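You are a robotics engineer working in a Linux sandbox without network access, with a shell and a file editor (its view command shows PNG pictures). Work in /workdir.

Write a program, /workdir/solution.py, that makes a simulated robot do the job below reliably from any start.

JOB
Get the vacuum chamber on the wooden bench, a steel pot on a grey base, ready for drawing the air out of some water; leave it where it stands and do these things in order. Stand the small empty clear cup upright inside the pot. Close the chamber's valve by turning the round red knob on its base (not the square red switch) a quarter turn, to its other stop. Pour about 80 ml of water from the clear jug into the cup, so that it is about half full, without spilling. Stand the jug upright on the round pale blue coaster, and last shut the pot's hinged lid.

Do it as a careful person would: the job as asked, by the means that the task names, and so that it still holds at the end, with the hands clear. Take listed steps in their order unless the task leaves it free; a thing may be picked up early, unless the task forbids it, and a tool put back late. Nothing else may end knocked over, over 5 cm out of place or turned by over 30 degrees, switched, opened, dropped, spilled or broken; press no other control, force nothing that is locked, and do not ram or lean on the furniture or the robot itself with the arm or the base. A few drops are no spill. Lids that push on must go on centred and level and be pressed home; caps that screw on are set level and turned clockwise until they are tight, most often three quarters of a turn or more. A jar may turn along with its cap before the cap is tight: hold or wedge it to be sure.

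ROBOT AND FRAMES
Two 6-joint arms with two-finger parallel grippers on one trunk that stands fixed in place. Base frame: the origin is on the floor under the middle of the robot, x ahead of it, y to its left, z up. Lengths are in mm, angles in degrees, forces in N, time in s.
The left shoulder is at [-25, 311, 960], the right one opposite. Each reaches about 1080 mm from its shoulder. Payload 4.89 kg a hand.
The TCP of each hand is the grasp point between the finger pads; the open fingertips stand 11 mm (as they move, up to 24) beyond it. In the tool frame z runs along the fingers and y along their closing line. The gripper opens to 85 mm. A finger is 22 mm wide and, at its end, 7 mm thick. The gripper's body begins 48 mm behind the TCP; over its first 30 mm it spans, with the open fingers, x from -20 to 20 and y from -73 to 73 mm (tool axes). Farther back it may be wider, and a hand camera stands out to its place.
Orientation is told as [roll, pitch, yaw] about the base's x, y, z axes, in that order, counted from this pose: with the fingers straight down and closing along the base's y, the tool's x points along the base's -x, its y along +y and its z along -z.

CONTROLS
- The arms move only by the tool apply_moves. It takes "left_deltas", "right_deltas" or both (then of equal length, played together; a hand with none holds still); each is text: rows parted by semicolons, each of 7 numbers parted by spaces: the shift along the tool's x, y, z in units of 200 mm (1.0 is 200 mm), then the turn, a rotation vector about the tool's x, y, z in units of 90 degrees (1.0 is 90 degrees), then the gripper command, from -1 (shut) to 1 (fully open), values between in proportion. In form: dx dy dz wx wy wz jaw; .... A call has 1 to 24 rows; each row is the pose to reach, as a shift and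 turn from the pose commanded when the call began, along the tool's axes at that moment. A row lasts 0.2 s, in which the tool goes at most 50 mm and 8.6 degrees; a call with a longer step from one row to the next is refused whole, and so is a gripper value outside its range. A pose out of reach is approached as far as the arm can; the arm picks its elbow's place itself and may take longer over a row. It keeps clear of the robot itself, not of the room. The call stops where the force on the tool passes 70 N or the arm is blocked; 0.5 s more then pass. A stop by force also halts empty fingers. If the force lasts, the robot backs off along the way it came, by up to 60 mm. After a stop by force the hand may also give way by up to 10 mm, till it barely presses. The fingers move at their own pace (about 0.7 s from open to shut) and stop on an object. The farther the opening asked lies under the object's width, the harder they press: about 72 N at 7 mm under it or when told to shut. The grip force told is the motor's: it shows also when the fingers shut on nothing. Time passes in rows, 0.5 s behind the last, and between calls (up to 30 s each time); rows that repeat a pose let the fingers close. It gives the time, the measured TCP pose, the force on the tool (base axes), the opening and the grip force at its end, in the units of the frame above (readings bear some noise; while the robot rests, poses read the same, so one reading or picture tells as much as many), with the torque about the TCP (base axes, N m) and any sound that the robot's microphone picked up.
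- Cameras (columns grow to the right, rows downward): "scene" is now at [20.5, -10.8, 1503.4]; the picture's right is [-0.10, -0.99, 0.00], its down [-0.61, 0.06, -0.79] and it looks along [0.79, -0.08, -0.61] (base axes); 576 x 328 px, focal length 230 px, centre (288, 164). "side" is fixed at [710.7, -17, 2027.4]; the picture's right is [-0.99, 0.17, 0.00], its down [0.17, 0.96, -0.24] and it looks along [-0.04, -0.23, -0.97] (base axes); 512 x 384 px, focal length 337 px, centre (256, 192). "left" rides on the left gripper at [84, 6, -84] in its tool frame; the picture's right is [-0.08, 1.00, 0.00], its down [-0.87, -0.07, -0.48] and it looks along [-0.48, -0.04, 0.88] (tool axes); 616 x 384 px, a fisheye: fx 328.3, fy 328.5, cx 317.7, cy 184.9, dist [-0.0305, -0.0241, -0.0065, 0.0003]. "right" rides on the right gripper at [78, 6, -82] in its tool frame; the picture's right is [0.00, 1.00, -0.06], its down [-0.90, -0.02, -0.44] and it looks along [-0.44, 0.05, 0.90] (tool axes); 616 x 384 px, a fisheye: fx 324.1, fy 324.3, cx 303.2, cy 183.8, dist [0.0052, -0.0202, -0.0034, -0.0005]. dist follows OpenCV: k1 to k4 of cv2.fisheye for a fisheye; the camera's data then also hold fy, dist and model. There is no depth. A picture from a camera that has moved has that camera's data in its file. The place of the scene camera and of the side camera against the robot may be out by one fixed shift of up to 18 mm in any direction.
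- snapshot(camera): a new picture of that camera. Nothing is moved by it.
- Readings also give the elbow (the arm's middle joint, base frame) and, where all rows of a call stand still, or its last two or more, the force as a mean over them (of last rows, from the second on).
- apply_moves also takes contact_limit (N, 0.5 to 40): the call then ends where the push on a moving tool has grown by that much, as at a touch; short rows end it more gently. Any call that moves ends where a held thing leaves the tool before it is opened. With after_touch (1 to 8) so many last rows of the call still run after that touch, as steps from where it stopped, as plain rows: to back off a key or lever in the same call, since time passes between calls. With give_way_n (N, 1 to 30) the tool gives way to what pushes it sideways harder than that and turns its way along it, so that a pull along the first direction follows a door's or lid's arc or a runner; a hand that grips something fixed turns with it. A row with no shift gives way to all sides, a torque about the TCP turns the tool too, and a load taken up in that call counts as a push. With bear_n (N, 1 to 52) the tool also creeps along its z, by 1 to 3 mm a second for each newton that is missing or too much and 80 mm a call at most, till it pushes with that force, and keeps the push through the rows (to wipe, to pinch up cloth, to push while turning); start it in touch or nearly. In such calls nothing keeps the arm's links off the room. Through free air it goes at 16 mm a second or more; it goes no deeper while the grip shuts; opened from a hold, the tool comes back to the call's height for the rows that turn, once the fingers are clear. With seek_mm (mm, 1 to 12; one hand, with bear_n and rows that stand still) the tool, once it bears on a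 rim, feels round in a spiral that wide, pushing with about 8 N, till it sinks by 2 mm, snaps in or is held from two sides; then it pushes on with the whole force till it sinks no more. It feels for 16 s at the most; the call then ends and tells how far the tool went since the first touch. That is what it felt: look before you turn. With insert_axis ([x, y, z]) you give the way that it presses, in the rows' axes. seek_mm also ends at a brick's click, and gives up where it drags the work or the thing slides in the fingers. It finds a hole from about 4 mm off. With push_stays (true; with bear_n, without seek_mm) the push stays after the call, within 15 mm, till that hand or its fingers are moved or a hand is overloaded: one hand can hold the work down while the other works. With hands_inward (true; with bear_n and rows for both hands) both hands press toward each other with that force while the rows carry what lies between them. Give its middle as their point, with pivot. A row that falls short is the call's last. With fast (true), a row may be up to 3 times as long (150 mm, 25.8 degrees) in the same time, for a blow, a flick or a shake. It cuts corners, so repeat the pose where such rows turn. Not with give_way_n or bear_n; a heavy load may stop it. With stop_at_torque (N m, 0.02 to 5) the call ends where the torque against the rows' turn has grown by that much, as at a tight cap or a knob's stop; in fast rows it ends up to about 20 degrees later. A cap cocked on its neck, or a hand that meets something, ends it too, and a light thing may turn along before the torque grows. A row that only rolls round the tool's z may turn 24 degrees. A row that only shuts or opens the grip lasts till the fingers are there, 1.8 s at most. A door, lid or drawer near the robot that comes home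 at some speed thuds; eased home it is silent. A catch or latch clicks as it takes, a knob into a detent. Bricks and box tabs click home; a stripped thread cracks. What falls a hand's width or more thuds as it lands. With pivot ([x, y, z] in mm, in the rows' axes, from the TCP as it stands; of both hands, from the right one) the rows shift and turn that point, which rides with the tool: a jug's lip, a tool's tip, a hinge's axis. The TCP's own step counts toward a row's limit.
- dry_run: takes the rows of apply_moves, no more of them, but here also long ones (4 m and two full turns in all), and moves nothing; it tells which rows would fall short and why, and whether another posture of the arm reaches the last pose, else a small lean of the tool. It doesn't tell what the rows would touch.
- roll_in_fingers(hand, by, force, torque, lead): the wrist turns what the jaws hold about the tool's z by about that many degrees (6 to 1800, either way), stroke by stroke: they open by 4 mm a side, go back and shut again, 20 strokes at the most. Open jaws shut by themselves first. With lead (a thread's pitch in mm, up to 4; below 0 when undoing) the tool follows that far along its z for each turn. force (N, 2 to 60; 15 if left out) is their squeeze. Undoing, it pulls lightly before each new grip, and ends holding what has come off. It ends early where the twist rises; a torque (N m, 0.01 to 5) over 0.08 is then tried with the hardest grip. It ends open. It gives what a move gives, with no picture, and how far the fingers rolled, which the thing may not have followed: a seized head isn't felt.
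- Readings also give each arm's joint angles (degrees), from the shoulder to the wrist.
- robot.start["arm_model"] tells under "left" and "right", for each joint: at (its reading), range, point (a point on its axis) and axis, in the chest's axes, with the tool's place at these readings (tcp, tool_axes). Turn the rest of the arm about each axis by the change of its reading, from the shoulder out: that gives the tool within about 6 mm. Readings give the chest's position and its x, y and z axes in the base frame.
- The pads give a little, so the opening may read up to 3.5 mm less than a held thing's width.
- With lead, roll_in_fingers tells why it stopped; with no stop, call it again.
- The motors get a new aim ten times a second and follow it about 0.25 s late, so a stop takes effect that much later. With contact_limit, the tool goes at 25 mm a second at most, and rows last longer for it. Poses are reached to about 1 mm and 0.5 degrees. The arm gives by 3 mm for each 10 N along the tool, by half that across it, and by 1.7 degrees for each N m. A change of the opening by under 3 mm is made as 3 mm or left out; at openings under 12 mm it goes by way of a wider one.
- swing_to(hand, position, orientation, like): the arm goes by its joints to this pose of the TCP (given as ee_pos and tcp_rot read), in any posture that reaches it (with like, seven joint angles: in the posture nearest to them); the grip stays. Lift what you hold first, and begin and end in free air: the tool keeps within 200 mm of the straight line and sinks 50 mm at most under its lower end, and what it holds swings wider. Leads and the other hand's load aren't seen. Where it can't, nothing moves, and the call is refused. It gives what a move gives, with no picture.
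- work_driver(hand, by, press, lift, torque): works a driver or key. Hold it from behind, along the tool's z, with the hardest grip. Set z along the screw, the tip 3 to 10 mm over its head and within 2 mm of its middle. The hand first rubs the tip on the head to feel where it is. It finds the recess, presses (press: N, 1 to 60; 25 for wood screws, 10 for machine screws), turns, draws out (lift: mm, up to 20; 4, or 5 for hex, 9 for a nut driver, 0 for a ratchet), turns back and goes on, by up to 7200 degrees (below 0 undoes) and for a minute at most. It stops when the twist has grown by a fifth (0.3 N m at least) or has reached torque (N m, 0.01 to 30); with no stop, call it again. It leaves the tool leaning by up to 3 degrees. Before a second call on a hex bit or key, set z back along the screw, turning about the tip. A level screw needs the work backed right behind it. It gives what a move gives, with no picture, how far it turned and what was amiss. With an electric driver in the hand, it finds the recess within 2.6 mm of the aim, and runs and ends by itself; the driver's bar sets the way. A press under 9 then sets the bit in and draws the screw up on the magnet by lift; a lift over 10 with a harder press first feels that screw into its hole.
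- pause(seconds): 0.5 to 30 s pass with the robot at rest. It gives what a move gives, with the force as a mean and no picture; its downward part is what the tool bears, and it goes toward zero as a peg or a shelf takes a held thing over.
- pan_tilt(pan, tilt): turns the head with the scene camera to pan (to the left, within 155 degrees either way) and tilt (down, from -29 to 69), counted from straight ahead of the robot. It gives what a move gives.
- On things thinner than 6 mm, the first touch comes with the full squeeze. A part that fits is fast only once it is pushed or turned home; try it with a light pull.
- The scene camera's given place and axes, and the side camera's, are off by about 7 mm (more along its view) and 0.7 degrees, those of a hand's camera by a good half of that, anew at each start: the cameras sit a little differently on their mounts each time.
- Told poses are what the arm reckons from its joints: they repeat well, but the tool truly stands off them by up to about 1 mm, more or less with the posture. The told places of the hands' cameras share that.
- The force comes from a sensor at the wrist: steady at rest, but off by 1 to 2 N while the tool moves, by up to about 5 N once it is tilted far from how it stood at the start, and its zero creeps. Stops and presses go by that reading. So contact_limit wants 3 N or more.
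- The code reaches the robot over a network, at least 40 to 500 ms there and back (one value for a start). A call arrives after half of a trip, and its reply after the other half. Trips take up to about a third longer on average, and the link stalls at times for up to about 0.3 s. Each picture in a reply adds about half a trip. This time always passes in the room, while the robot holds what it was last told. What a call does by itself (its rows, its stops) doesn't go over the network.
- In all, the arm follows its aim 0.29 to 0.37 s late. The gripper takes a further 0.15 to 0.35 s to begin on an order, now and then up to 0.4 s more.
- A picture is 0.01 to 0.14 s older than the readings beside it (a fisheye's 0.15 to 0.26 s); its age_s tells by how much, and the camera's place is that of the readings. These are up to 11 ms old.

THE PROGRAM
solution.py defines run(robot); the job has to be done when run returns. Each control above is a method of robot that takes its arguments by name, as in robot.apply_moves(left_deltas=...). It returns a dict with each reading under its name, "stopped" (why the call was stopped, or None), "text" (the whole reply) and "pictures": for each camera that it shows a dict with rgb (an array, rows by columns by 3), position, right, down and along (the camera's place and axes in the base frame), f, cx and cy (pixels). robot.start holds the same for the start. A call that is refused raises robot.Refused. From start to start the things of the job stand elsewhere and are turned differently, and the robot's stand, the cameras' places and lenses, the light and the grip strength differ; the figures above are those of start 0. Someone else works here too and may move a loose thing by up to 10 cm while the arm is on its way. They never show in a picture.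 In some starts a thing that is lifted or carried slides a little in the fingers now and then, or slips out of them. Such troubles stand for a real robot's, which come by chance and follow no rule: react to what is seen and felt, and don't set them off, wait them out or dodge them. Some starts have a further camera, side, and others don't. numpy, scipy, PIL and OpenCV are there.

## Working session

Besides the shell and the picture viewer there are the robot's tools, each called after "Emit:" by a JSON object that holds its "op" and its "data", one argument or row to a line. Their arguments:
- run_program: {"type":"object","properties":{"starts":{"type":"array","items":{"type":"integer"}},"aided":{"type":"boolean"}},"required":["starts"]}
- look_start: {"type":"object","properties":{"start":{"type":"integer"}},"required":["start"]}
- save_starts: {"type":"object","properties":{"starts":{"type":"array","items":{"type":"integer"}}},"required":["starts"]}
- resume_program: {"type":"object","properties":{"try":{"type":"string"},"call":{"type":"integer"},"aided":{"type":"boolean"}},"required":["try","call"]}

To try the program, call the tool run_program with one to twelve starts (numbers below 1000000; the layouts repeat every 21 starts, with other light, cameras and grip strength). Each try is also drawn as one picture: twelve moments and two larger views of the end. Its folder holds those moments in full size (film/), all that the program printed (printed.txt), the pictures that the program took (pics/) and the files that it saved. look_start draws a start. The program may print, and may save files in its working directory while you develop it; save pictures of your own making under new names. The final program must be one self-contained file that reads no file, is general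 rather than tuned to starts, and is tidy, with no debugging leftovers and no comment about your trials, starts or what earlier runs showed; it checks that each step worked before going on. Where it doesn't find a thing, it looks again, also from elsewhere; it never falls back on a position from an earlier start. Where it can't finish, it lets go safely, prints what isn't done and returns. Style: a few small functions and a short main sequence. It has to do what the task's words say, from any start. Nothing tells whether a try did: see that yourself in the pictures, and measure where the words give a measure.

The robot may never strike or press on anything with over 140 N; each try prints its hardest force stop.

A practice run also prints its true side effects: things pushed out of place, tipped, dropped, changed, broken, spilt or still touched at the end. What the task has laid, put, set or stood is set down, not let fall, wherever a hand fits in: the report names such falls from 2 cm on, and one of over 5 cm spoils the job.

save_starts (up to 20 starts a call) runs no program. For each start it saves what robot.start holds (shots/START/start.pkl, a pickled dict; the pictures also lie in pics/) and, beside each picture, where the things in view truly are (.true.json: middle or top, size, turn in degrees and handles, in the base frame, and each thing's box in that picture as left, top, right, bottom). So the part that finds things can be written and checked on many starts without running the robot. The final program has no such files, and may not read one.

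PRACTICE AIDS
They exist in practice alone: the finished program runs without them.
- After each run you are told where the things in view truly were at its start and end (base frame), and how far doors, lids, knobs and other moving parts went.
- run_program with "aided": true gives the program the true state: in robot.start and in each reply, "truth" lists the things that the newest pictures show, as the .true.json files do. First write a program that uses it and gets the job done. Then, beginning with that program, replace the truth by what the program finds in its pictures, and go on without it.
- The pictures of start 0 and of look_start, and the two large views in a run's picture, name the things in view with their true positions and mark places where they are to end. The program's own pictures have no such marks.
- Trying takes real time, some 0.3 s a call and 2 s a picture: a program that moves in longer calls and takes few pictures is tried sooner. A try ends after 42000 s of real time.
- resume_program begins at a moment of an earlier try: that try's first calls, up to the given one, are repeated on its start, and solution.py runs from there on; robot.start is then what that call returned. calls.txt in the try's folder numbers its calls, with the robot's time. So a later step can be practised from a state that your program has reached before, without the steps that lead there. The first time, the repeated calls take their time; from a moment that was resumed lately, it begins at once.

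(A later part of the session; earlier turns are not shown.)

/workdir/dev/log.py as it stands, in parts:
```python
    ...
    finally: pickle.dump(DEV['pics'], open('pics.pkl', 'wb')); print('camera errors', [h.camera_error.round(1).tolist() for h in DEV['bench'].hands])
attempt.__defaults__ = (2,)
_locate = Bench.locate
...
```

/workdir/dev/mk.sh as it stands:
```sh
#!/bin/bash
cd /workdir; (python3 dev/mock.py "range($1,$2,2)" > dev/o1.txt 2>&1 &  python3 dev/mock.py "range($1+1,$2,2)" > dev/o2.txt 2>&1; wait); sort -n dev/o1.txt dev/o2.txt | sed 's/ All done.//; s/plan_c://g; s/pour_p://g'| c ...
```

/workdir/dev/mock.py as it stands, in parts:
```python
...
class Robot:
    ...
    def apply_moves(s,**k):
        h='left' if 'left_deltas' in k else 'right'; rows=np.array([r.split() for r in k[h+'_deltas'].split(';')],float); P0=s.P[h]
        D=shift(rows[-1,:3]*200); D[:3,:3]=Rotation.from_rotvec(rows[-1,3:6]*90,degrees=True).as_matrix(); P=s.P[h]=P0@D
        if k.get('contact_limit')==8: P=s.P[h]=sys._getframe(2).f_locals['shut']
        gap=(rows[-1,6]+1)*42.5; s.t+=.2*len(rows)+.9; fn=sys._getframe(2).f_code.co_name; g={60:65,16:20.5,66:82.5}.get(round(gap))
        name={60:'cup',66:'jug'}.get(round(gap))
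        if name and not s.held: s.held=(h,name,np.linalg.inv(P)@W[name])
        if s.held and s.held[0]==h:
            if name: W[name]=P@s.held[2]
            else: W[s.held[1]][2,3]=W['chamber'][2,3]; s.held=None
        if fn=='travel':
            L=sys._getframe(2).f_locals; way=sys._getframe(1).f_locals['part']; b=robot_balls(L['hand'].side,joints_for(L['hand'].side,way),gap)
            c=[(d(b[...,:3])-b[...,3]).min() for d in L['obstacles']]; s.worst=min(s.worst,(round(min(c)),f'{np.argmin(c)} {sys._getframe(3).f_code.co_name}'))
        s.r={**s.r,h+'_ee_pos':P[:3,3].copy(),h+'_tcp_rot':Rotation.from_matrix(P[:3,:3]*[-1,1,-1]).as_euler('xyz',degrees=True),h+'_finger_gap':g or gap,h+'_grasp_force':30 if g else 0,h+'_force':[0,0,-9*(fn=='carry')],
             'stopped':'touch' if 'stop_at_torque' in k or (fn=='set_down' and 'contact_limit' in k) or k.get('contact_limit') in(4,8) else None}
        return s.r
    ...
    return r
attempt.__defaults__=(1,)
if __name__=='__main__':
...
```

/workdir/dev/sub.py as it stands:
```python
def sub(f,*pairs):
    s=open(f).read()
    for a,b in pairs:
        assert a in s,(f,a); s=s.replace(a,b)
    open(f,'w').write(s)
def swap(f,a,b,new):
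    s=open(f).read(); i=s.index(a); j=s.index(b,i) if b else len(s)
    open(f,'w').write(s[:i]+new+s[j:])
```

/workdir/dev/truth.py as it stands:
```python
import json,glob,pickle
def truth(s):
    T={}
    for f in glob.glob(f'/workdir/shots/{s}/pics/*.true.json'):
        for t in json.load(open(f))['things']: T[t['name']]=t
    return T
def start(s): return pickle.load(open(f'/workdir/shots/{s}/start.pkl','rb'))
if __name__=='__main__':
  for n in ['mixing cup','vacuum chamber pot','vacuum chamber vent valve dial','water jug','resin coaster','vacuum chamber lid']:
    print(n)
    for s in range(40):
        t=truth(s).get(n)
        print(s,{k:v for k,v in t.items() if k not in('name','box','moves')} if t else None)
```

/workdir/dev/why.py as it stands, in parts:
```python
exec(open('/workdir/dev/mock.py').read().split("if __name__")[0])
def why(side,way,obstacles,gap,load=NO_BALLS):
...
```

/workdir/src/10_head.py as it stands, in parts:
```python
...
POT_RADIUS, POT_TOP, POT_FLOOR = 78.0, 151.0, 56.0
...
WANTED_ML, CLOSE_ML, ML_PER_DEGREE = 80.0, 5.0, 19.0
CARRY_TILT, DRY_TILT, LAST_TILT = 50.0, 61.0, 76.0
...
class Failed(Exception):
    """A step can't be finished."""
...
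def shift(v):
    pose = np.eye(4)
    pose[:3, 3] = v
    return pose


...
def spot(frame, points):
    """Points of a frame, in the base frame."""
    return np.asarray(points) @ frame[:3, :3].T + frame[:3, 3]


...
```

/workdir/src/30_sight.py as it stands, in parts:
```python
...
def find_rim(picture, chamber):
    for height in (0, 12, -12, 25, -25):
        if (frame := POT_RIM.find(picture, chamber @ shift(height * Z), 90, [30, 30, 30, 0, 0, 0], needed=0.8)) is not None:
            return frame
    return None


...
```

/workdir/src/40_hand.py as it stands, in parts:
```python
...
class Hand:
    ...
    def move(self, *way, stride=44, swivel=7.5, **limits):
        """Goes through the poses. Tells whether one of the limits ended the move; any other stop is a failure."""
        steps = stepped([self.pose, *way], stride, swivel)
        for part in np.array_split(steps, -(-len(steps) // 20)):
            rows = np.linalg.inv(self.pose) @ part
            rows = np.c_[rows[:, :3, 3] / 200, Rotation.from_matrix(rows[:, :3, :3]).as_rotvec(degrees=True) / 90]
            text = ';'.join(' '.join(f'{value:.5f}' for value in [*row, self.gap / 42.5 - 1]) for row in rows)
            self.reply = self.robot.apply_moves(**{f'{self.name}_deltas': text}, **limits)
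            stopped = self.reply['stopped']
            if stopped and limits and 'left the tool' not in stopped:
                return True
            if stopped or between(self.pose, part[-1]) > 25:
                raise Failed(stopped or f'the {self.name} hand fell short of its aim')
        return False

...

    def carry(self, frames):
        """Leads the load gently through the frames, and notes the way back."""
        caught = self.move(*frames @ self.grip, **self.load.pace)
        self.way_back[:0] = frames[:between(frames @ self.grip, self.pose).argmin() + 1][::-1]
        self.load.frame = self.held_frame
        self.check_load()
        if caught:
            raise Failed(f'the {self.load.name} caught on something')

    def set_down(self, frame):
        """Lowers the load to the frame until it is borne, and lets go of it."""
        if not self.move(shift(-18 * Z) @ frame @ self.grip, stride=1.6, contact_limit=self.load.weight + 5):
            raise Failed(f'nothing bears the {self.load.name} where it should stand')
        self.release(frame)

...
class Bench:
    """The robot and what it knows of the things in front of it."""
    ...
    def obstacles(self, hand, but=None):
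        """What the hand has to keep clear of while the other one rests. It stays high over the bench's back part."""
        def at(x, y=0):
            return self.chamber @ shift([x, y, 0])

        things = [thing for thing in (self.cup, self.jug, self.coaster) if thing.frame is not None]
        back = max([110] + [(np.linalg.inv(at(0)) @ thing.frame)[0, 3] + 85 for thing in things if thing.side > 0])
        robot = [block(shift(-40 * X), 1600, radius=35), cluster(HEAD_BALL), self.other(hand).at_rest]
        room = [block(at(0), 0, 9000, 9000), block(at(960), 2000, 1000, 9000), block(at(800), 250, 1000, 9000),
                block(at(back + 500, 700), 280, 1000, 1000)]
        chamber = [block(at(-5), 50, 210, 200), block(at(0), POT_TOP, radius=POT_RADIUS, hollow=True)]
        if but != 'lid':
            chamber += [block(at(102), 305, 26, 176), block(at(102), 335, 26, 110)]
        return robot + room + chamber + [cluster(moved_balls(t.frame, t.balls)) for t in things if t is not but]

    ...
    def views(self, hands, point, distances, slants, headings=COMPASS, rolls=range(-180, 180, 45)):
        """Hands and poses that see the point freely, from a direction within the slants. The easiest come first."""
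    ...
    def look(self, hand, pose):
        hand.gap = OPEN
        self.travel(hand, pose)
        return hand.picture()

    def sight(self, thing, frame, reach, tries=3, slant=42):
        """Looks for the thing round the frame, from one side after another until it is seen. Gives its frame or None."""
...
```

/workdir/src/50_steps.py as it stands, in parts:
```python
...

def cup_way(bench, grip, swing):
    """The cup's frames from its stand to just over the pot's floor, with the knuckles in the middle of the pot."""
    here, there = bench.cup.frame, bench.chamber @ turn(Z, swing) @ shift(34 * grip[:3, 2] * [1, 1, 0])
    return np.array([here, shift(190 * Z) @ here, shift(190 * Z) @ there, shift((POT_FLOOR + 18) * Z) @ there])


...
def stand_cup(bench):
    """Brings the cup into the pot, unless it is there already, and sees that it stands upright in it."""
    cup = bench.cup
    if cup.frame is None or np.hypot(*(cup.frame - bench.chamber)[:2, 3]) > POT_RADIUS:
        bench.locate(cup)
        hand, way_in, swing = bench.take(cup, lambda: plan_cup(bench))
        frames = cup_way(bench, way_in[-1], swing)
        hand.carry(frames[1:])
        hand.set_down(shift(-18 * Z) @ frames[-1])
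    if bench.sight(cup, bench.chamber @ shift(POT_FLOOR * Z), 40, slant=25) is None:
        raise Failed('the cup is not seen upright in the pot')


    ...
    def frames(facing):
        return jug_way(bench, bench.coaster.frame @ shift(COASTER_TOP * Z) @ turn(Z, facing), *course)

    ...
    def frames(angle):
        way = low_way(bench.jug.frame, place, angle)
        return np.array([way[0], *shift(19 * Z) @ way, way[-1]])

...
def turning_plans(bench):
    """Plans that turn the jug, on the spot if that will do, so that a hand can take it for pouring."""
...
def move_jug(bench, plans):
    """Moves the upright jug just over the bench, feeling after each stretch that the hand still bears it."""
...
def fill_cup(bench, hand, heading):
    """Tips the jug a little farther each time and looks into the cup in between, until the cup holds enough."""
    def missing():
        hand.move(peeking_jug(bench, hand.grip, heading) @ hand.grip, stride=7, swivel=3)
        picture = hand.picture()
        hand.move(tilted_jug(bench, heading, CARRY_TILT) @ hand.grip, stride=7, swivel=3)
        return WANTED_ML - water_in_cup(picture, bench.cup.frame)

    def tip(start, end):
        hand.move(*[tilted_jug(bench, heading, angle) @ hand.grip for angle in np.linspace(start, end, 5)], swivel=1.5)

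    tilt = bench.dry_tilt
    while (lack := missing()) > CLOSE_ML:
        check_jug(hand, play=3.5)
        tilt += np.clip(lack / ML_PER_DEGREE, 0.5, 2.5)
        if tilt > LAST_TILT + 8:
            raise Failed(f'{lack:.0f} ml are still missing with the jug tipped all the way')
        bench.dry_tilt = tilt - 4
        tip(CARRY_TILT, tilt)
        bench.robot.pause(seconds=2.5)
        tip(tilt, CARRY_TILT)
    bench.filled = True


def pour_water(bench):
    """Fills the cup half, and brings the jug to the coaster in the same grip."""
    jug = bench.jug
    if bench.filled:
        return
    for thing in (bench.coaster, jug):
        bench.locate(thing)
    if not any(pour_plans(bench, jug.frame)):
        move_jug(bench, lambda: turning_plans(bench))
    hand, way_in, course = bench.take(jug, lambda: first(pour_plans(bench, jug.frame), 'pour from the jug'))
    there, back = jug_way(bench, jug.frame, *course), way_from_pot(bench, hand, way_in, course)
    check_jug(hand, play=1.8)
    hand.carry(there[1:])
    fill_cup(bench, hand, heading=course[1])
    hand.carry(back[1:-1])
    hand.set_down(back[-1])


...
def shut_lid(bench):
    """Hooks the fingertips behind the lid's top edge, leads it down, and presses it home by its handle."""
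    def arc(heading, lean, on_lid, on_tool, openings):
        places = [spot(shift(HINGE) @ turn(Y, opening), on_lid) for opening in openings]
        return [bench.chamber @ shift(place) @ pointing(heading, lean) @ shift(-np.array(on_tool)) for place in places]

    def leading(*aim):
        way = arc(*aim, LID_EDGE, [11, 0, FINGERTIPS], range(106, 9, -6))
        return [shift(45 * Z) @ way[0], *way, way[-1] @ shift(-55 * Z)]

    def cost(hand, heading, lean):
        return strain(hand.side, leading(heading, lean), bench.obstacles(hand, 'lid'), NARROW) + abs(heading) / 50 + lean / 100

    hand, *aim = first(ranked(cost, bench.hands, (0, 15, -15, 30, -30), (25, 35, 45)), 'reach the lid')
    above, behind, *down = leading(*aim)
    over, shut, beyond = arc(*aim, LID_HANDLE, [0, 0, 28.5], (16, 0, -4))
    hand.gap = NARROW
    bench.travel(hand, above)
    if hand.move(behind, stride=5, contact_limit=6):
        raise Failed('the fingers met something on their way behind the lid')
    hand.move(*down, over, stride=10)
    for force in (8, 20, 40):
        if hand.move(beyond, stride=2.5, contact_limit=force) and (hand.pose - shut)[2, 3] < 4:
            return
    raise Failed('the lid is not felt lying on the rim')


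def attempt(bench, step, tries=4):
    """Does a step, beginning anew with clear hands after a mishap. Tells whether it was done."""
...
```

```bash
cd /workdir && cat runs/*/log.txt 2>/dev/null | grep -o "stop[^|]*" | sed 's/[0-9.]\+/N/g' | sort | uniq -c | sort -rn | head -20
```

```text
    124 stopped in row N (left hand)': 'the force on the tool changed by as much as was asked; the commanded pose now lies on the '}  jug=([N, N, N], N, N)
     89 stopped in row N (left hand)': 'the force on the tool changed by as much as was asked; the commanded pose now lies on the '} 
     67 stopped in row N (left hand)': 'the force on the tool changed by as much as was asked; the commanded pose now lies on the '}  jug=([N, N, N], -N, N)
     27 stop_at_torque': N} [N, -N, N] [-N, -N, N] F[-N, -N, N] gap N/N   dial=N
     25 stopped in row N (left hand)': 'the force on the tool changed by as much as was asked; the commanded pose now lies on the '}  lid=-N
     24 stopped in row N (right hand)': 'the force on the tool changed by as much as was asked; the commanded pose now lies on the '} 
     21 stopped in row N (right hand)': 'the force on the tool changed by as much as was asked; the commanded pose now lies on the '}  lid=-N
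     21 stop_at_torque': N} [N, -N, N] [-N, -N, N] F[N, -N, N] gap N/N   dial=N
     16 stops so far': 'N'}  jug=([N, N, N], N, N)
     15 stops so far': 'N'} 
     14 stopped in row N (right hand)': 'the force on the tool changed by as much as was asked; the commanded pose now lies on the '}  jug=([N, N, N], N, N)
     14 stop_at_torque': N} [N, -N, N] [-N, -N, N] F[N, -N, -N] gap N/N   dial=N
     13 stopped in row N (right hand)': 'the force on the tool changed by as much as was asked; the commanded pose now lies on the '}  cup=([N, N, N], N, N)
     13 stop_at_torque': N} [N, -N, N] [-N, -N, N] F[N, N, N] gap N/N   dial=N
     11 stopped in row N (right hand)': 'the force on the tool changed by as much as was asked; the commanded pose now lies on the '}  cup=([N, N, N], -N, N)
      9 stop_at_torque': N} [N, -N, N] [N, -N, -N] F[-N, -N, N] gap N/N {'stopped in row N (left hand)': 'the torque grew by the amount asked; the commanded pose is now the measured one'}  dial=N
      9 stop_at_torque': N} [N, -N, N] [-N, -N, N] F[-N, -N, -N] gap N/N   dial=N
      7 stop_at_torque': N} [N, N, N] [-N, -N, N] F[N, -N, N] gap N/N   dial=N
      6 stopped in row N (right hand)': 'the force on the tool changed by as much as was asked; the commanded pose now lies on the '}  cup=([N, -N, N], -N, N)
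      5 stop_at_torque': N} [N, -N, N] [N, -N, -N] F[N, -N, N] gap N/N {'stopped in row N (left hand)': 'the torque grew by the amount asked; the commanded pose is now the measured one'}  dial=N
```

```bash
cd /workdir && cat runs/*/log.txt 2>/dev/null | grep -o "'stopped[^}]*}" | sed 's/[0-9.]\+/N/g; s/left hand\|right hand//' | cut -c1-220 | sort | uniq -c | sort -rn | head -20; cat runs/*/printed.txt | grep -i "stopp\|tool\|block" | sed 's/[0-9.]\+/N/g' | cut -c1-220| sort | uniq -c | sort -rn | head; ls runs/024_start47; cat dev/x3.py
```

```text
    428 'stopped in row N ()': 'the force on the tool changed by as much as was asked; the commanded pose now lies on the '}
     65 'stopped in row N ()': 'the torque grew by the amount asked; the commanded pose is now the measured one'}
      7 'stopped in row N ()': 'the held thing left the tool; the commanded pose is now the measured one'}
      1 'stopped in row N ()': 'the force on the tool passed its limit at N N (the readings are from after the stop); the'}
      1 'stopped in row N ()': 'the arm was blocked; the commanded pose is now the measured one'}
      1 'stopped in row N ()': 'the arm was blocked (forearm on something outside); the commanded pose is now the measured'}
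      6 stopped stopped in row N (left hand): the force on the tool changed by as much as was asked; the commanded pose now lies on the row's line, as far along as the tool got
      3 shut_lid: stopped in row N (left hand): the held thing left the tool; the commanded pose is now the measured one
      2 shut_lid: stopped in row N (right hand): the held thing left the tool; the commanded pose is now the measured one
      2 left joints allow a turn about the tool's z of: [N, -N]
      2 down t N [N, N, N] [-N, -N, -N] F [N, N, -N] T [N, N, -N] gap N N {'stopped in row N (left hand)': "the force on the tool changed by as much as was asked; the commanded pose now lies on the row's line"}
      1 {'stopped': None, 'text': 'right hand would fall short: row N (row N: joint N at its end (N is at the shoulder); short by N mm and N degrees; no clear posture reaches the last pose from here)', 'right hand would fall sho
      1 {'right_ee_pos': [N, N, N], 'right_tcp_rot': [N, -N, N], 'right_force': [N, N, -N], 'right_wrist_torque': [-N, -N, -N], 'right_finger_gap': N, 'right_grasp_force': N, 'right_joint angles': [N, N, N, N, N, N, N], 'right_e
      1 taken dict_keys(['stopped', 'text', 'taken', 'truth', 'pictures'])
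      1 stopped stopped in row N (right hand): the force on the tool changed by as much as was asked; the commanded pose now lies on the row's line, as far along as the tool got
calls.txt
film
film.png
pics
pics.pkl
printed.txt
solution.py

def run(robot):
    print({k: v for k, v in robot.start.items() if k.startswith('right')})
    h = Hand(robot, 'right', 1); print(h.joints(h.pose).round(1))
    pics = [robot.snapshot(camera=c)['pictures'][c] for c in ('scene', 'side')]
    b = Bench(robot); b.chamber = shift([527, -64, 809]) @ turn(Z, -5); l = b.hands[0]
    for heading in (-110, -70):
        P = shift([400, -100, 920]) @ pointing(heading, 30) @ shift(-CAMERA - 430 * SIGHT)
        b.travel(l, P, alone=False); pics.append(l.picture())
    import pickle; pickle.dump((pics, h.pose), open('pics.pkl', 'wb'))
```

```bash
cd /workdir && cp -r src src_v4 && cat > dev/e1.py <<'EOF'
from sub import *
sub('/workdir/src/40_hand.py',
("if stopped and limits and 'left the tool' not in stopped:", "if stopped and 'asked' in stopped:"),
("[0, 3] + 85 for thing", "[0, 3] + 97 for thing"),
("    def carry(self, frames):", "    def carry(self, frames, **limits):"),
("**self.load.pace)", "**self.load.pace, **limits)"),
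)
sub('/workdir/src/50_steps.py',
("def cup_way(bench, grip, swing):", '''def follow_chamber(bench):
    """Looks at the pot's rim again, in case the chamber has been shifted along the bench."""
    for view in bench.views(bench.hands, spot(bench.chamber, POT_TOP * Z), [270], (0, 40))[:1]:
        seen = find_rim(bench.look(*view), bench.chamber)
        moved = np.zeros(3) if seen is None else (seen - bench.chamber)[:3, 3]
        if np.hypot(*moved[:2]) > 5 > abs(moved[2]):
            bench.chamber = shift(moved * [1, 1, 0]) @ bench.chamber


def see_cup_in_pot(bench):
    if bench.sight(bench.cup, bench.chamber @ shift(POT_FLOOR * Z), 40, slant=25) is None:
        raise Failed('the cup is not seen upright in the pot')


def cup_way(bench, grip, swing):'''),
("""        hand.carry(frames[1:])
        hand.set_down(shift(-18 * Z) @ frames[-1])
    if bench.sight(cup, bench.chamber @ shift(POT_FLOOR * Z), 40, slant=25) is None:
        raise Failed('the cup is not seen upright in the pot')
""", """        hand.carry(frames[1:-1])
        hand.carry(frames[-1:], contact_limit=9)
        hand.set_down(shift(-18 * Z) @ frames[-1])
    see_cup_in_pot(bench)
"""),
("""        move_jug(bench, lambda: turning_plans(bench))
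""", """        move_jug(bench, lambda: turning_plans(bench))
    see_cup_in_pot(bench)
"""),
("ML_PER_DEGREE, 0.5, 2.5)", "ML_PER_DEGREE, 0.4, 2.5)"),
("(hand.pose - shut)[2, 3] < 4", "(hand.pose - shut)[2, 3] < 5"),
)
EOF
cd dev && python3 e1.py && grep -n "def attempt" -A 22 ../src/50_steps.py
```

```text
368:def attempt(bench, step, tries=4):
369-    """Does a step, beginning anew with clear hands after a mishap. Tells whether it was done."""
370-    for failures in range(tries):
371-        try:
372-            if failures:
373-                bench.clear_hands()
374-            step(bench)
375-            return True
376-        except (Failed, bench.robot.Refused) as mishap:
377-            print(f'{step.__name__}: {mishap}')
378-    return False
379-
380-
381-def run(robot):
382-    bench = Bench(robot)
383-    steps = [survey, stand_cup, close_valve, pour_water, stand_jug, shut_lid]
384-    while steps and attempt(bench, steps[0]):
385-        steps.pop(0)
386-    attempt(bench, Bench.clear_hands)
387-    print('Not done: ' + ', '.join(step.__name__.replace('_', ' ') for step in steps) if steps else 'All done.')
```

```bash
cd /workdir && cat > dev/e1.py <<'EOF'
from sub import *
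swap('/workdir/src/50_steps.py','def attempt(',None,'''def attempt(bench, step, recovery=(), tries=4):
    """Does a step. After a mishap it goes through the recovery and begins anew. Tells whether the step was done."""
    for failures in range(tries):
        try:
            for action in [*recovery, step] if failures else [step]:
                action(bench)
            return True
        except (Failed, bench.robot.Refused) as mishap:
            print(f'{step.__name__}: {mishap}')
    return False


def run(robot):
    bench = Bench(robot)
    steps = [survey, stand_cup, close_valve, pour_water, stand_jug, shut_lid]
    while steps and attempt(bench, steps[0], recovery=[Bench.clear_hands, follow_chamber]):
        steps.pop(0)
    attempt(bench, Bench.clear_hands)
    print('Not done: ' + ', '.join(step.__name__.replace('_', ' ') for step in steps) if steps else 'All done.')
''')
sub('/workdir/src/50_steps.py',
('''along the bench."""
    for view in bench.views(bench.hands, spot(bench.chamber, POT_TOP * Z), [270], (0, 40))[:1]:
''','''along the bench."""
    if bench.chamber is None:
        return
    for view in bench.views(bench.hands, spot(bench.chamber, POT_TOP * Z), [270], (0, 40))[:1]:
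'''),
("""        tip(tilt, CARRY_TILT)
    bench.filled = True
""","""        tip(tilt, CARRY_TILT)
    bench.filled = True
    print(f'The cup holds about {WANTED_ML - lack:.0f} ml.')
"""))
sub('/workdir/dev/mock.py',("'stopped':'touch' if","'stopped':'asked' if"))
EOF
cd dev && python3 e1.py && cd .. && timeout 570 dev/mk.sh 0 21
```

```text
         ~~~^^^
         ~~~^^^
    attempt(bench, Bench.clear_hands)
    attempt(bench, Bench.clear_hands)
    try: run(r)
    try: run(r)
    ~~~~~~~^^^^^^^^^^^^^^^^^^^^^^^^^^
    ~~~~~~~^^^^^^^^^^^^^^^^^^^^^^^^^^
  File "/workdir/dev/mock.py", line 63, in <module>
  File "/workdir/dev/mock.py", line 63, in <module>
  File "/workdir/src/50_steps.py", line 388, in run
  File "/workdir/src/50_steps.py", line 388, in run
Traceback (most recent call last):
Traceback (most recent call last):
TypeError: attempt() missing 1 required positional argument: 'recovery'
TypeError: attempt() missing 1 required positional argument: 'recovery'
```

```bash
cd /workdir && sed -i 's/attempt.__defaults__=(1,)/attempt.__defaults__=((),1)/' dev/mock.py && sed -i 's/attempt.__defaults__ = (2,)/attempt.__defaults__ = ((), 3)/' dev/log.py && timeout 570 dev/mk.sh 0 21
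```

```text
0 t 360 cpu 25 (30, '12 travel') late 0 (2.7/16) => l- h 60 turned 0 moved 0 peek 71
1 t 364 cpu 26 (31, '9 look') late 0 (2.1/19) => l- h 80 turned 0 moved 0 peek 71
2 t 386 cpu 28 (19, '12 look') late 0 (1.9/3) => l+ h -100 turned -19 moved 0 peek 70
3 t 393 cpu 34 (33, '9 look') late 0.5 (3.5/14) => l- h 0 turned -119 moved 0 peek 71
4 t 339 cpu 27 (7, '12 travel') late 0 (2.8/29) => l- h 70 turned 0 moved 0 peek 71
5 t 358 cpu 34 (38, '1 close_valve') late 0 (2.8/6) => l+ h -110 turned -29 moved 0 peek 70
6 t 385 cpu 30 (23, '6 look') no views<sight late 0 (2.9/13) => l- h 40 turned 99 moved 0 peek 69
7 t 321 cpu 25 (19, '12 travel') late 0 (2.0/4) => l+ h -100 turned 0 moved 0 peek 70
8 t 371 cpu 34 (18, '6 look') late 0.5 (3.8/12) => l- h 20 turned 109 moved 0 peek 71
9 t 322 cpu 26 (18, '12 travel') late 0 (2.1/9) => l+ h -100 turned 0 moved 0 peek 70
10 t 396 cpu 33 (23, '10 look') late 0 (3.2/19) => l- h 30 turned -70 moved 0 peek 71
11 t 423 cpu 29 (35, '12 travel') late 0 (1.8/6) => r- h 80 turned -60 moved 0 peek 66
12 t 348 cpu 23 (30, '14 take') late 1 (2.7/15) => r+ h -80 turned 0 moved 0 peek 64
13 t 335 cpu 27 (31, '9 look') late 0 (3.8/4) => l+ h -110 turned 0 moved 0 peek 70
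14 t 438 cpu 40 (28, '12 clear_hands') late 1 (4.0/12) no way_from_pot<pour_water => l- h 20 turned 99 moved 0 peek 71
15 t 388 cpu 30 (15, '12 look') late 0 (4.0/4) => l- h 20 turned -90 moved 0 peek 67
16 t 325 cpu 28 (43, '9 look') late 0 (3.0/3) => l+ h -100 turned 0 moved 0 peek 70
17 t 400 cpu 34 (0, '12 clear_hands') late 0 (6.4/2) => l+ h -20 turned 110 moved 0 peek 70
18 t 345 cpu 25 (31, '9 look') late 0 (1.9/29) => l- h 70 turned 0 moved 0 peek 68
19 t 331 cpu 24 (22, '12 look') late 0 (1.6/6) => l+ h -100 turned 0 moved 0 peek 70
20 t 323 cpu 27 (36, '8 look') late 0 (3.8/2) => l+ h -100 turned 0 moved 0 peek 70
```

```bash
cd /workdir && cat src/*.py dev/log.py > solution.py && rm -rf /tmp/mocksrc && (nohup python3 dev/mock.py "list(range(21,63))+list(range(100,160))" > dev/o3.txt 2>&1 &) ; sleep 1; echo ok
```

```text
ok
```

Emit:
{"op": "run_program", "data": {
  "starts": [47,59,56,45],
  "aided": true
}}

```text
start 47: the program ran to its end; ended at 432 s after 168 calls; force stops 0; side effects: none; picture: runs/025_start47/film.png
truly, at the start (base frame, mm): mixing cup middle [441.0, -304.0, 845.0], turned -2.0 degrees; vacuum chamber pot top [513.0, -72.0, 865.0], turned -95.0 degrees; vacuum chamber vent valve dial middle [387.0, -129.0, 834.0], turned to 90.0 degrees (shut 0.0, open 90.0); water jug middle [502.0, 135.0, 893.0], turned 123.0 degrees; resin coaster middle [440.0, 316.0, 813.0], turned 99.0 degrees; vacuum chamber lid middle [611.0, -81.0, 1058.0], turned to 95.0 degrees (shut 0.0, open 95.0)
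truly, at the end (base frame, mm): mixing cup middle [513.0, -71.0, 901.0], turned -2.0 degrees; vacuum chamber pot top [513.0, -72.0, 865.0], turned -95.0 degrees; vacuum chamber vent valve dial middle [387.0, -128.0, 834.0], turned to 0.0 degrees (shut 0.0, open 90.0); water jug middle [459.0, 314.0, 901.0], turned 4.0 degrees; resin coaster middle [440.0, 316.0, 813.0], turned 99.0 degrees; vacuum chamber lid middle [510.0, -72.0, 968.0], turned to -0.0 degrees (shut 0.0, open 95.0)
truly, parts that move: vacuum chamber vent valve dial turns from 0 (shut) to 90 (open) degrees: 90 at the start, -0 to 90 on the way, 0 at the end; vacuum chamber lid turns from 0 (shut) to 95 (open) degrees: 95 at the start, -0 to 95 on the way, -0 at the end; vacuum chamber pump switch turns from 0 (shut) to 44 (open) degrees: -0 at the start, -0 to -0 on the way, -0 at the end; switch opener lever turns from 60 (shut) to 0 (open) degrees: 60 at the start, 60 to 60 on the way, 60 at the end; hot-swap board test button slides from 0 (shut) to 2 (open) mm: -0 at the start, -0 to -0 on the way, -0 at the end; test keyboard shift key slides from 0 (shut) to 4 (open) mm: -0 at the start, -0 to -0 on the way, -0 at the end; test keyboard caps key slides from 0 (shut) to 4 (open) mm: -0 at the start, -0 to -0 on the way, -0 at the end; test keyboard tab key slides from 0 (shut) to 4 (open) mm: -0 at the start, -0 to -0 on the way, -0 at the end
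The cup holds about 86 ml.
All done.
camera errors [[-3.0, 2.4, 1.2], [-0.2, -5.8, -2.8]]

start 59: the program ran to its end; ended at 508 s after 171 calls; force stops 0; side effects: none; picture: runs/025_start59/film.png
truly, at the start (base frame, mm): mixing cup middle [296.0, -387.0, 826.0], turned -27.0 degrees; vacuum chamber pot top [384.0, 30.0, 847.0], turned -88.0 degrees; vacuum chamber vent valve dial middle [266.0, -43.0, 816.0], turned to 90.0 degrees (shut 0.0, open 90.0); water jug middle [306.0, 488.0, 875.0], turned 88.0 degrees; resin coaster middle [277.0, 240.0, 795.0], turned -153.0 degrees; vacuum chamber lid middle [483.0, 34.0, 1040.0], turned to 95.0 degrees (shut 0.0, open 95.0); switch opener lever middle [564.0, 388.0, 1007.0], turned to 60.0 degrees (shut 60.0, open 0.0)
truly, at the end (base frame, mm): mixing cup middle [384.0, 32.0, 882.0], turned -28.0 degrees; vacuum chamber pot top [384.0, 32.0, 847.0], turned -89.0 degrees; vacuum chamber vent valve dial middle [266.0, -39.0, 816.0], turned to 0.0 degrees (shut 0.0, open 90.0); water jug middle [259.0, 250.0, 883.0], turned 162.0 degrees; resin coaster middle [277.0, 240.0, 795.0], turned -153.0 degrees; vacuum chamber lid middle [382.0, 32.0, 949.0], turned to -0.0 degrees (shut 0.0, open 95.0); switch opener lever middle [564.0, 388.0, 1007.0], turned to 60.0 degrees (shut 60.0, open 0.0)
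truly, parts that move: vacuum chamber vent valve dial turns from 0 (shut) to 90 (open) degrees: 90 at the start, -0 to 90 on the way, 0 at the end; vacuum chamber lid turns from 0 (shut) to 95 (open) degrees: 95 at the start, -0 to 95 on the way, -0 at the end; switch opener lever turns from 60 (shut) to 0 (open) degrees: 60 at the start, 60 to 60 on the way, 60 at the end; vacuum chamber pump switch turns from 0 (shut) to 44 (open) degrees: -0 at the start, -0 to -0 on the way, -0 at the end; test keyboard control key slides from 0 (shut) to 4 (open) mm: -0 at the start, -0 to -0 on the way, -0 at the end; test keyboard system key slides from 0 (shut) to 4 (open) mm: -0 at the start, -0 to -0 on the way, -0 at the end; test keyboard shift key slides from 0 (shut) to 4 (open) mm: -0 at the start, -0 to -0 on the way, -0 at the end; test keyboard alt key slides from 0 (shut) to 4 (open) mm: -0 at the start, -0 to -0 on the way, -0 at the end
The cup holds about 80 ml.
All done.
camera errors [[-2.8, -4.6, 11.8], [-2.4, -2.4, 1.0]]

start 56: the program ran to its end; ended at 576 s after 214 calls; force stops 0; side effects: none; picture: runs/025_start56/film.png
truly, at the start (base frame, mm): mixing cup middle [488.0, -430.0, 831.0], turned 15.0 degrees; vacuum chamber pot top [373.0, 2.0, 851.0], turned -88.0 degrees; vacuum chamber vent valve dial middle [255.0, -70.0, 820.0], turned to 90.0 degrees (shut 0.0, open 90.0); water jug middle [385.0, 422.0, 879.0], turned 93.0 degrees; resin coaster middle [256.0, 233.0, 799.0], turned -178.0 degrees; vacuum chamber lid middle [472.0, 5.0, 1044.0], turned to 95.0 degrees (shut 0.0, open 95.0); switch opener lever middle [541.0, 388.0, 1011.0], turned to 60.0 degrees (shut 60.0, open 0.0); vacuum chamber middle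 [365.0, 1.0, 873.0], turned -88.0 degrees
truly, at the end (base frame, mm): mixing cup middle [372.0, 2.0, 887.0], turned 17.0 degrees; vacuum chamber pot top [373.0, 2.0, 851.0], turned -88.0 degrees; vacuum chamber vent valve dial middle [255.0, -69.0, 820.0], turned to 0.0 degrees (shut 0.0, open 90.0); water jug middle [245.0, 217.0, 887.0], turned -131.0 degrees; resin coaster middle [256.0, 233.0, 799.0], turned -178.0 degrees; vacuum chamber lid middle [371.0, 2.0, 954.0], turned to -0.0 degrees (shut 0.0, open 95.0); switch opener lever middle [541.0, 388.0, 1011.0], turned to 60.0 degrees (shut 60.0, open 0.0)
truly, parts that move: vacuum chamber vent valve dial turns from 0 (shut) to 90 (open) degrees: 90 at the start, -0 to 90 on the way, 0 at the end; vacuum chamber lid turns from 0 (shut) to 95 (open) degrees: 95 at the start, -0 to 95 on the way, -0 at the end; switch opener lever turns from 60 (shut) to 0 (open) degrees: 60 at the start, 60 to 60 on the way, 60 at the end; vacuum chamber pump switch turns from 0 (shut) to 44 (open) degrees: -0 at the start, -0 to -0 on the way, -0 at the end; switch force tester probe slides from 0 (shut) to 46 (open) mm: 0 at the start, 0 to 0 on the way, 0 at the end; test keyboard control key slides from 0 (shut) to 4 (open) mm: -0 at the start, -0 to -0 on the way, -0 at the end; test keyboard system key slides from 0 (shut) to 4 (open) mm: -0 at the start, -0 to -0 on the way, -0 at the end; test keyboard shift key slides from 0 (shut) to 4 (open) mm: -0 at the start, -0 to -0 on the way, -0 at the end
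The cup holds about 86 ml.
All done.
camera errors [[-1.3, -1.1, 1.5], [-1.0, 2.3, -5.6]]

start 45: the program ran to its end; ended at 437 s after 165 calls; force stops 0; side effects: none; picture: runs/025_start45/film.png
truly, at the start (base frame, mm): mixing cup middle [419.0, -286.0, 827.0], turned -165.0 degrees; vacuum chamber pot top [519.0, 53.0, 848.0], turned -88.0 degrees; vacuum chamber vent valve dial middle [401.0, -19.0, 817.0], turned to 90.0 degrees (shut 0.0, open 90.0); water jug middle [452.0, 459.0, 876.0], turned -20.0 degrees; resin coaster middle [437.0, 316.0, 796.0], turned 151.0 degrees; vacuum chamber lid middle [618.0, 56.0, 1041.0], turned to 95.0 degrees (shut 0.0, open 95.0); switch opener lever middle [728.0, 405.0, 1008.0], turned to 60.0 degrees (shut 60.0, open 0.0)
truly, at the end (base frame, mm): mixing cup middle [521.0, 56.0, 883.0], turned -172.0 degrees; vacuum chamber pot top [519.0, 53.0, 848.0], turned -89.0 degrees; vacuum chamber vent valve dial middle [400.0, -18.0, 817.0], turned to 0.0 degrees (shut 0.0, open 90.0); water jug middle [419.0, 311.0, 884.0], turned -167.0 degrees; resin coaster middle [437.0, 316.0, 796.0], turned 151.0 degrees; vacuum chamber lid middle [516.0, 53.0, 950.0], turned to -0.0 degrees (shut 0.0, open 95.0)
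truly, parts that move: vacuum chamber vent valve dial turns from 0 (shut) to 90 (open) degrees: 90 at the start, -0 to 90 on the way, 0 at the end; vacuum chamber lid turns from 0 (shut) to 95 (open) degrees: 95 at the start, -0 to 95 on the way, -0 at the end; switch opener lever turns from 60 (shut) to 0 (open) degrees: 60 at the start, 60 to 60 on the way, 60 at the end; vacuum chamber pump switch turns from 0 (shut) to 44 (open) degrees: -0 at the start, -0 to -0 on the way, -0 at the end; test keyboard shift key slides from 0 (shut) to 4 (open) mm: -0 at the start, -0 to -0 on the way, -0 at the end; test keyboard space key slides from 0 (shut) to 4 (open) mm: -0 at the start, -0 to -0 on the way, -0 at the end; test keyboard control key slides from 0 (shut) to 4 (open) mm: -0 at the start, -0 to -0 on the way, -0 at the end; test keyboard system key slides from 0 (shut) to 4 (open) mm: -0 at the start, -0 to -0 on the way, -0 at the end
The cup holds about 80 ml.
All done.
camera errors [[1.8, 2.7, 1.8], [0.1, -1.2, -1.8]]
```

```bash
cd /workdir && sed 's/ All done.//' dev/o3.txt | cut -c1-260; ps aux | grep mock | head -3
```

```text
21 t 354 cpu 26 (22, '12 travel') jug@[-78. 304.] late 0 (1.3/28) => r+ h -70 turned 0 moved 0 peek 70
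22 t 361 cpu 27 (17, '12 travel') coaster@[-83. 274.] late 0 (2.1/19) => l- h 60 turned 0 moved 0 peek 71
23 t 378 cpu 28 (24, '12 look') cup@[   3. -496.] late 0 (1.9/3) => l+ h -100 turned -19 moved 0 peek 70
24 t 380 cpu 34 (23, '6 look') jug@[  6. 458.] late 0.5 (3.1/15) => l- h 0 turned -129 moved 0 peek 71
25 t 343 cpu 27 (7, '12 travel') jug@[ 76. 464.] late 0 (2.5/35) => l- h 70 turned 0 moved 0 peek 71
26 t 363 cpu 37 (42, '10 look') coaster@[-106.  434.] late 0 (2.9/6) => l+ h -100 turned -29 moved 0 peek 70
27 t 398 cpu 31 (24, '6 look') cup@[ -89. -282.] no views<sight late 0 (3.0/13) => l- h 40 turned 99 moved 0 peek 70
28 t 324 cpu 25 (19, '12 travel') jug@[ 84. 364.] late 0 (1.9/5) => l+ h -100 turned 0 moved 0 peek 70
29 t 371 cpu 35 (19, '6 look') coaster@[-43. 233.] late 0.5 (3.8/12) => l- h 20 turned 109 moved 0 peek 71
30 t 327 cpu 26 (43, '6 look') cup@[-111. -436.] late 0 (2.1/9) => l+ h -100 turned 0 moved 0 peek 70
31 t 387 cpu 33 (22, '6 take') jug@[ 22. 388.] late 0.5 (2.7/29) => l- h 0 turned -60 moved 0 peek 71
32 t 407 cpu 30 (35, '12 travel') coaster@[-67. 258.] late 0 (1.9/6) => r- h 80 turned -60 moved 0 peek 72
33 t 347 cpu 23 (30, '14 take') coaster@[-109.  222.] late 1 (2.7/15) => r+ h -90 turned 0 moved 0 peek 67
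34 t 326 cpu 26 (31, '6 look') cup@[ -78. -472.] late 0 (3.8/4) => l+ h -110 turned 0 moved 0 peek 70
35 t 448 cpu 45 (28, '12 travel') cup@[   7. -408.] late 1 (4.0/11) no way_from_pot<pour_water => l- h 20 turned 99 moved 0 peek 68
36 t 394 cpu 32 (15, '12 look') jug@[-115.  572.] late 0 (3.7/3) => l- h 20 turned -80 moved 0 peek 66
37 t 318 cpu 27 (38, '9 look') cup@[-118. -484.] late 0 (3.0/3) => l+ h -100 turned 0 moved 0 peek 70
38 t 379 cpu 35 (0, '12 travel') cup@[ -99. -328.] late 0 (6.4/2) => l+ h -20 turned 110 moved 0 peek 70
39 t 365 cpu 24 (11, '12 look') coaster@[-97. 260.] late 0.5 (2.0/29) => l- h 60 turned 0 moved 0 peek 66
40 t 320 cpu 23 (23, '12 look') jug@[-14. 305.] late 0 (1.6/9) => l+ h -100 turned 0 moved 0 peek 70
41 t 378 cpu 33 (41, '9 look') jug@[-35. 391.] late 0 (3.0/18) => l- h 60 turned 29 moved 0 peek 71
42 t 350 cpu 24 (34, '12 travel') cup@[  27. -396.] late 0 (2.6/16) => l- h 40 turned 0 moved 0 peek 71
43 t 352 cpu 25 (21, '12 travel') jug@[ -9. 503.] late 0 (2.2/30) => l- h 60 turned 0 moved 0 peek 71
44 t 341 cpu 24 (37, '12 look') jug@[-76. 399.] late 0 (2.4/18) => l- h 60 turned 0 moved 0 peek 71
45 t 388 cpu 34 (34, '9 look') coaster@[-41. 178.] late 0.5 (3.5/14) => l- h 0 turned -119 moved 0 peek 71
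46 t 346 cpu 26 (32, '9 look') jug@[ 70. 494.] late 0 (2.5/34) => l- h 50 turned 0 moved 0 peek 71
47 t 359 cpu 33 (35, '9 look') cup@[ -43. -310.] late 0 (2.8/6) => l+ h -110 turned -29 moved 0 peek 70
48 t 384 cpu 28 (24, '6 look') cup@[ -63. -344.] no views<sight late 0 (2.9/12) => l- h 40 turned 99 moved 0 peek 70
49 t 344 cpu 24 (19, '12 travel') cup@[  -6. -363.] late 0 (2.0/4) => l+ h -100 turned 0 moved 0 peek 70
50 t 377 cpu 32 (-9, '6 look') coaster@[-13. 187.] late 0.5 (3.8/12) => l- h 20 turned 109 moved 0 peek 71
51 t 310 cpu 24 (41, '9 look') jug@[-34. 378.] late 0 (2.4/9) => l+ h -100 turned 0 moved 0 peek 70
52 t 397 cpu 31 (18, '6 look') coaster@[ 18. 185.] late 0.5 (3.2/19) => l- h 30 turned -70 moved 0 peek 71
53 t 489 cpu 34 (36, '8 look') coaster@[ -5. 181.] late 0 (1.9/6) no way_from_pot<pour_water => r- h 80 turned -60 moved 0 peek 72
54 t 344 cpu 22 (7, '14 take') jug@[-106.  474.] late 0 (3.1/15) => r+ h -90 turned 0 moved 0 peek 67
55 t 329 cpu 25 (12, '12 travel') coaster@[-57. 182.] late 0 (3.8/4) => l+ h -110 turned 0 moved 0 peek 70
56 t 449 cpu 38 (27, '12 clear_hands') jug@[126. 407.] late 0 (2.6/17) no way_from_pot<pour_water => l- h -10 turned 89 moved 0 peek 71
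57 t 379 cpu 28 (15, '12 look') cup@[ -54. -226.] late 0 (4.1/3) => l- h 20 turned -89 moved 0 peek 71
58 t 318 cpu 25 (39, '6 look') jug@[-69. 315.] late 0 (2.7/3) => l+ h -100 turned 0 moved 0 peek 70
59 t 394 cpu 30 (30, '0 close_valve') coaster@[-76. 163.] late 0 (6.4/2) => l+ h -20 turned 110 moved 0 peek 70
60 t 367 cpu 24 (31, '9 look') cup@[ -64. -414.] late 0 (1.9/29) => l- h 70 turned 0 moved 0 peek 67
61 t 344 cpu 22 (23, '12 look') jug@[ 32. 311.] late 0 (1.5/4) => l+ h -100 turned 0 moved 0 peek 70
62 t 324 cpu 27 (24, '12 travel') jug@[-43. 358.] late 0 (2.5/4) => r+ h -90 turned 0 moved 0 peek 70
100 t 400 cpu 40 (32, '2 take') pot@[396.   5.]/-5 cup[ 267. -425.] jug[316. 372.]/177 coaster@[-37. 178.] late 0 (4.5/7) => l- h 20 turned 170 moved 59 peek 68
101 t 345 cpu 23 (35, '6 look') pot@[775.  15.]/3 cup[ 679. -322.] jug[717. 318.]/5 late 0 (2.0/19) => l- h 50 turned 0 moved 0 peek 71
102 t 395 cpu 28 (44, '10 look') pot@[729. 458.]/49 cup[904. 136.] jug[480. 657.]/-152 no views<measure_chamber late 0 (2.7/24) => l- h 60 turned -140 moved 0 peek 72
103 t 398 cpu 26 (19, '12 look') pot@[686. 381.]/58 cup[966.  96.] jug[264. 541.]/-170 late 0.5 (4.2/2) => l+ h -60 turned -129 moved 0 peek 62
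104 t 342 cpu 26 (20, '12 look') pot@[407.  -4.]/-4 cup[ 476. -446.] jug[462. 393.]/42 cup@[  98. -506.] late 0 (4.1/2) => l- h 20 turned 0 moved 0 peek 71
105 t 382 cpu 22 (35, '12 travel') pot@[850. 101.]/43 cup[ 975. -108.] jug[708. 228.]/134 late 0.5 (1.7/16) => r- h 70 turned 0 moved 0 peek 73
106 t 400 cpu 34 (35, '1 close_valve') pot@[486. -28.]/-1 cup[ 390. -417.] jug[401. 415.]/171 late 0 (3.5/16) => l- h 20 turned -150 moved 0 peek 67
107 t 406 cpu 34 (2, '6 travel') pot@[581. -92.]/2 cup[ 635. -544.] jug[496. 234.]/141 late 0 (2.8/21) => l- h 70 turned -29 moved 0 peek 71
108 t 381 cpu 28 (15, '12 look') pot@[519. 378.]/37 cup[746. -18.] jug[296. 659.]/112 coaster@[-43. 207.] late 0.5 (3.4/9) => l- h 10 turned -50 moved 0 peek 71
109 t 407 cpu 27 (22, '12 look') pot@[850. 151.]/37 cup[1013. -214.] jug[511. 449.]/77 late 0 (2.5/14) => l- h 40 turned -39 moved 0 peek 62
110 t 347 cpu 22 (21, '12 look') pot@[793.   7.]/2 cup[ 791. -247.] jug[715. 446.]/0 late 0 (2.1/18) => l- h 70 turned 0 moved 0 peek 67
111 t 402 cpu 28 (20, '6 look') pot@[679. 420.]/55 cup[886. 117.] jug[412. 593.]/-116 late 0 (3.6/5) => l- h 20 turned 170 moved 0 peek 68
112 t 361 cpu 22 (25, '12 look') pot@[781.  52.]/-6 cup[ 637. -302.] jug[842. 509.]/62 cup@[ -73. -419.] late 0 (1.7/25) => l- h 70 turned 0 moved 0 peek 67
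113 t 336 cpu 25 (29, '12 travel') pot@[ 701. -237.]/4 cup[ 607. -574.] jug[641.  66.]/65 late 1 (1.6/29) => l- h 60 turned 0 moved 0 peek 71
114 t 385 cpu 29 (35, '12 travel') pot@[765. 141.]/46 cup[ 930. -172.] jug[416. 377.]/63 late 0 (1.9/11) => r+ h -90 turned -29 moved 0 peek 66
115 t 386 cpu 37 (-5, '12 clear_hands') pot@[385.   7.]/7 cup[ 317. -433.] jug[330. 488.]/-109 late 0 (5.1/4) => l+ h -30 turned 120 moved 112 peek 66
116 t 400 cpu 33 (28, '6 look') pot@[564. 108.]/9 cup[ 516. -271.] jug[505. 565.]/-128 cup@[-120. -290.] late 0.5 (3.2/21) => l- h 30 turned 150 moved 0 peek 71
117 t 390 cpu 30 (16, '6 look') pot@[462. 436.]/37 cup[766.  97.] jug[205. 655.]/-176 late 0 (3.7/7) => l- h 20 turned -99 moved 81 peek 71
118 t 380 cpu 21 (31, '12 look') pot@[845. -46.]/-3 cup[ 805. -494.] jug[879. 289.]/85 late 0.5 (1.4/24) => l- h 60 turned 0 moved 0 peek 67
119 t 342 cpu 29 (29, '10 look') pot@[569.  55.]/-6 cup[ 505. -390.] jug[622. 387.]/164 late 0 (2.7/3) => l+ h -100 turned 19 moved 0 peek 70
120 t 466 cpu 38 (6, '8 look') pot@[450. 394.]/41 cup[582.  70.] jug[218. 597.]/145 jug@[-101.  336.] late 0 (4.7/6) no way_from_pot<pour_water => l- h 10 turned -130 moved 124 peek 71
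121 t 364 cpu 32 (40, '8 close_valve') pot@[560. -53.]/-1 cup[ 505. -290.] jug[545. 137.]/161 late 0 (2.9/2) => l+ h -110 turned 19 moved 0 peek 70
agent     9612  0.0  0.0   4320  2704 ?        S    00:47   0:00 grep mock
```

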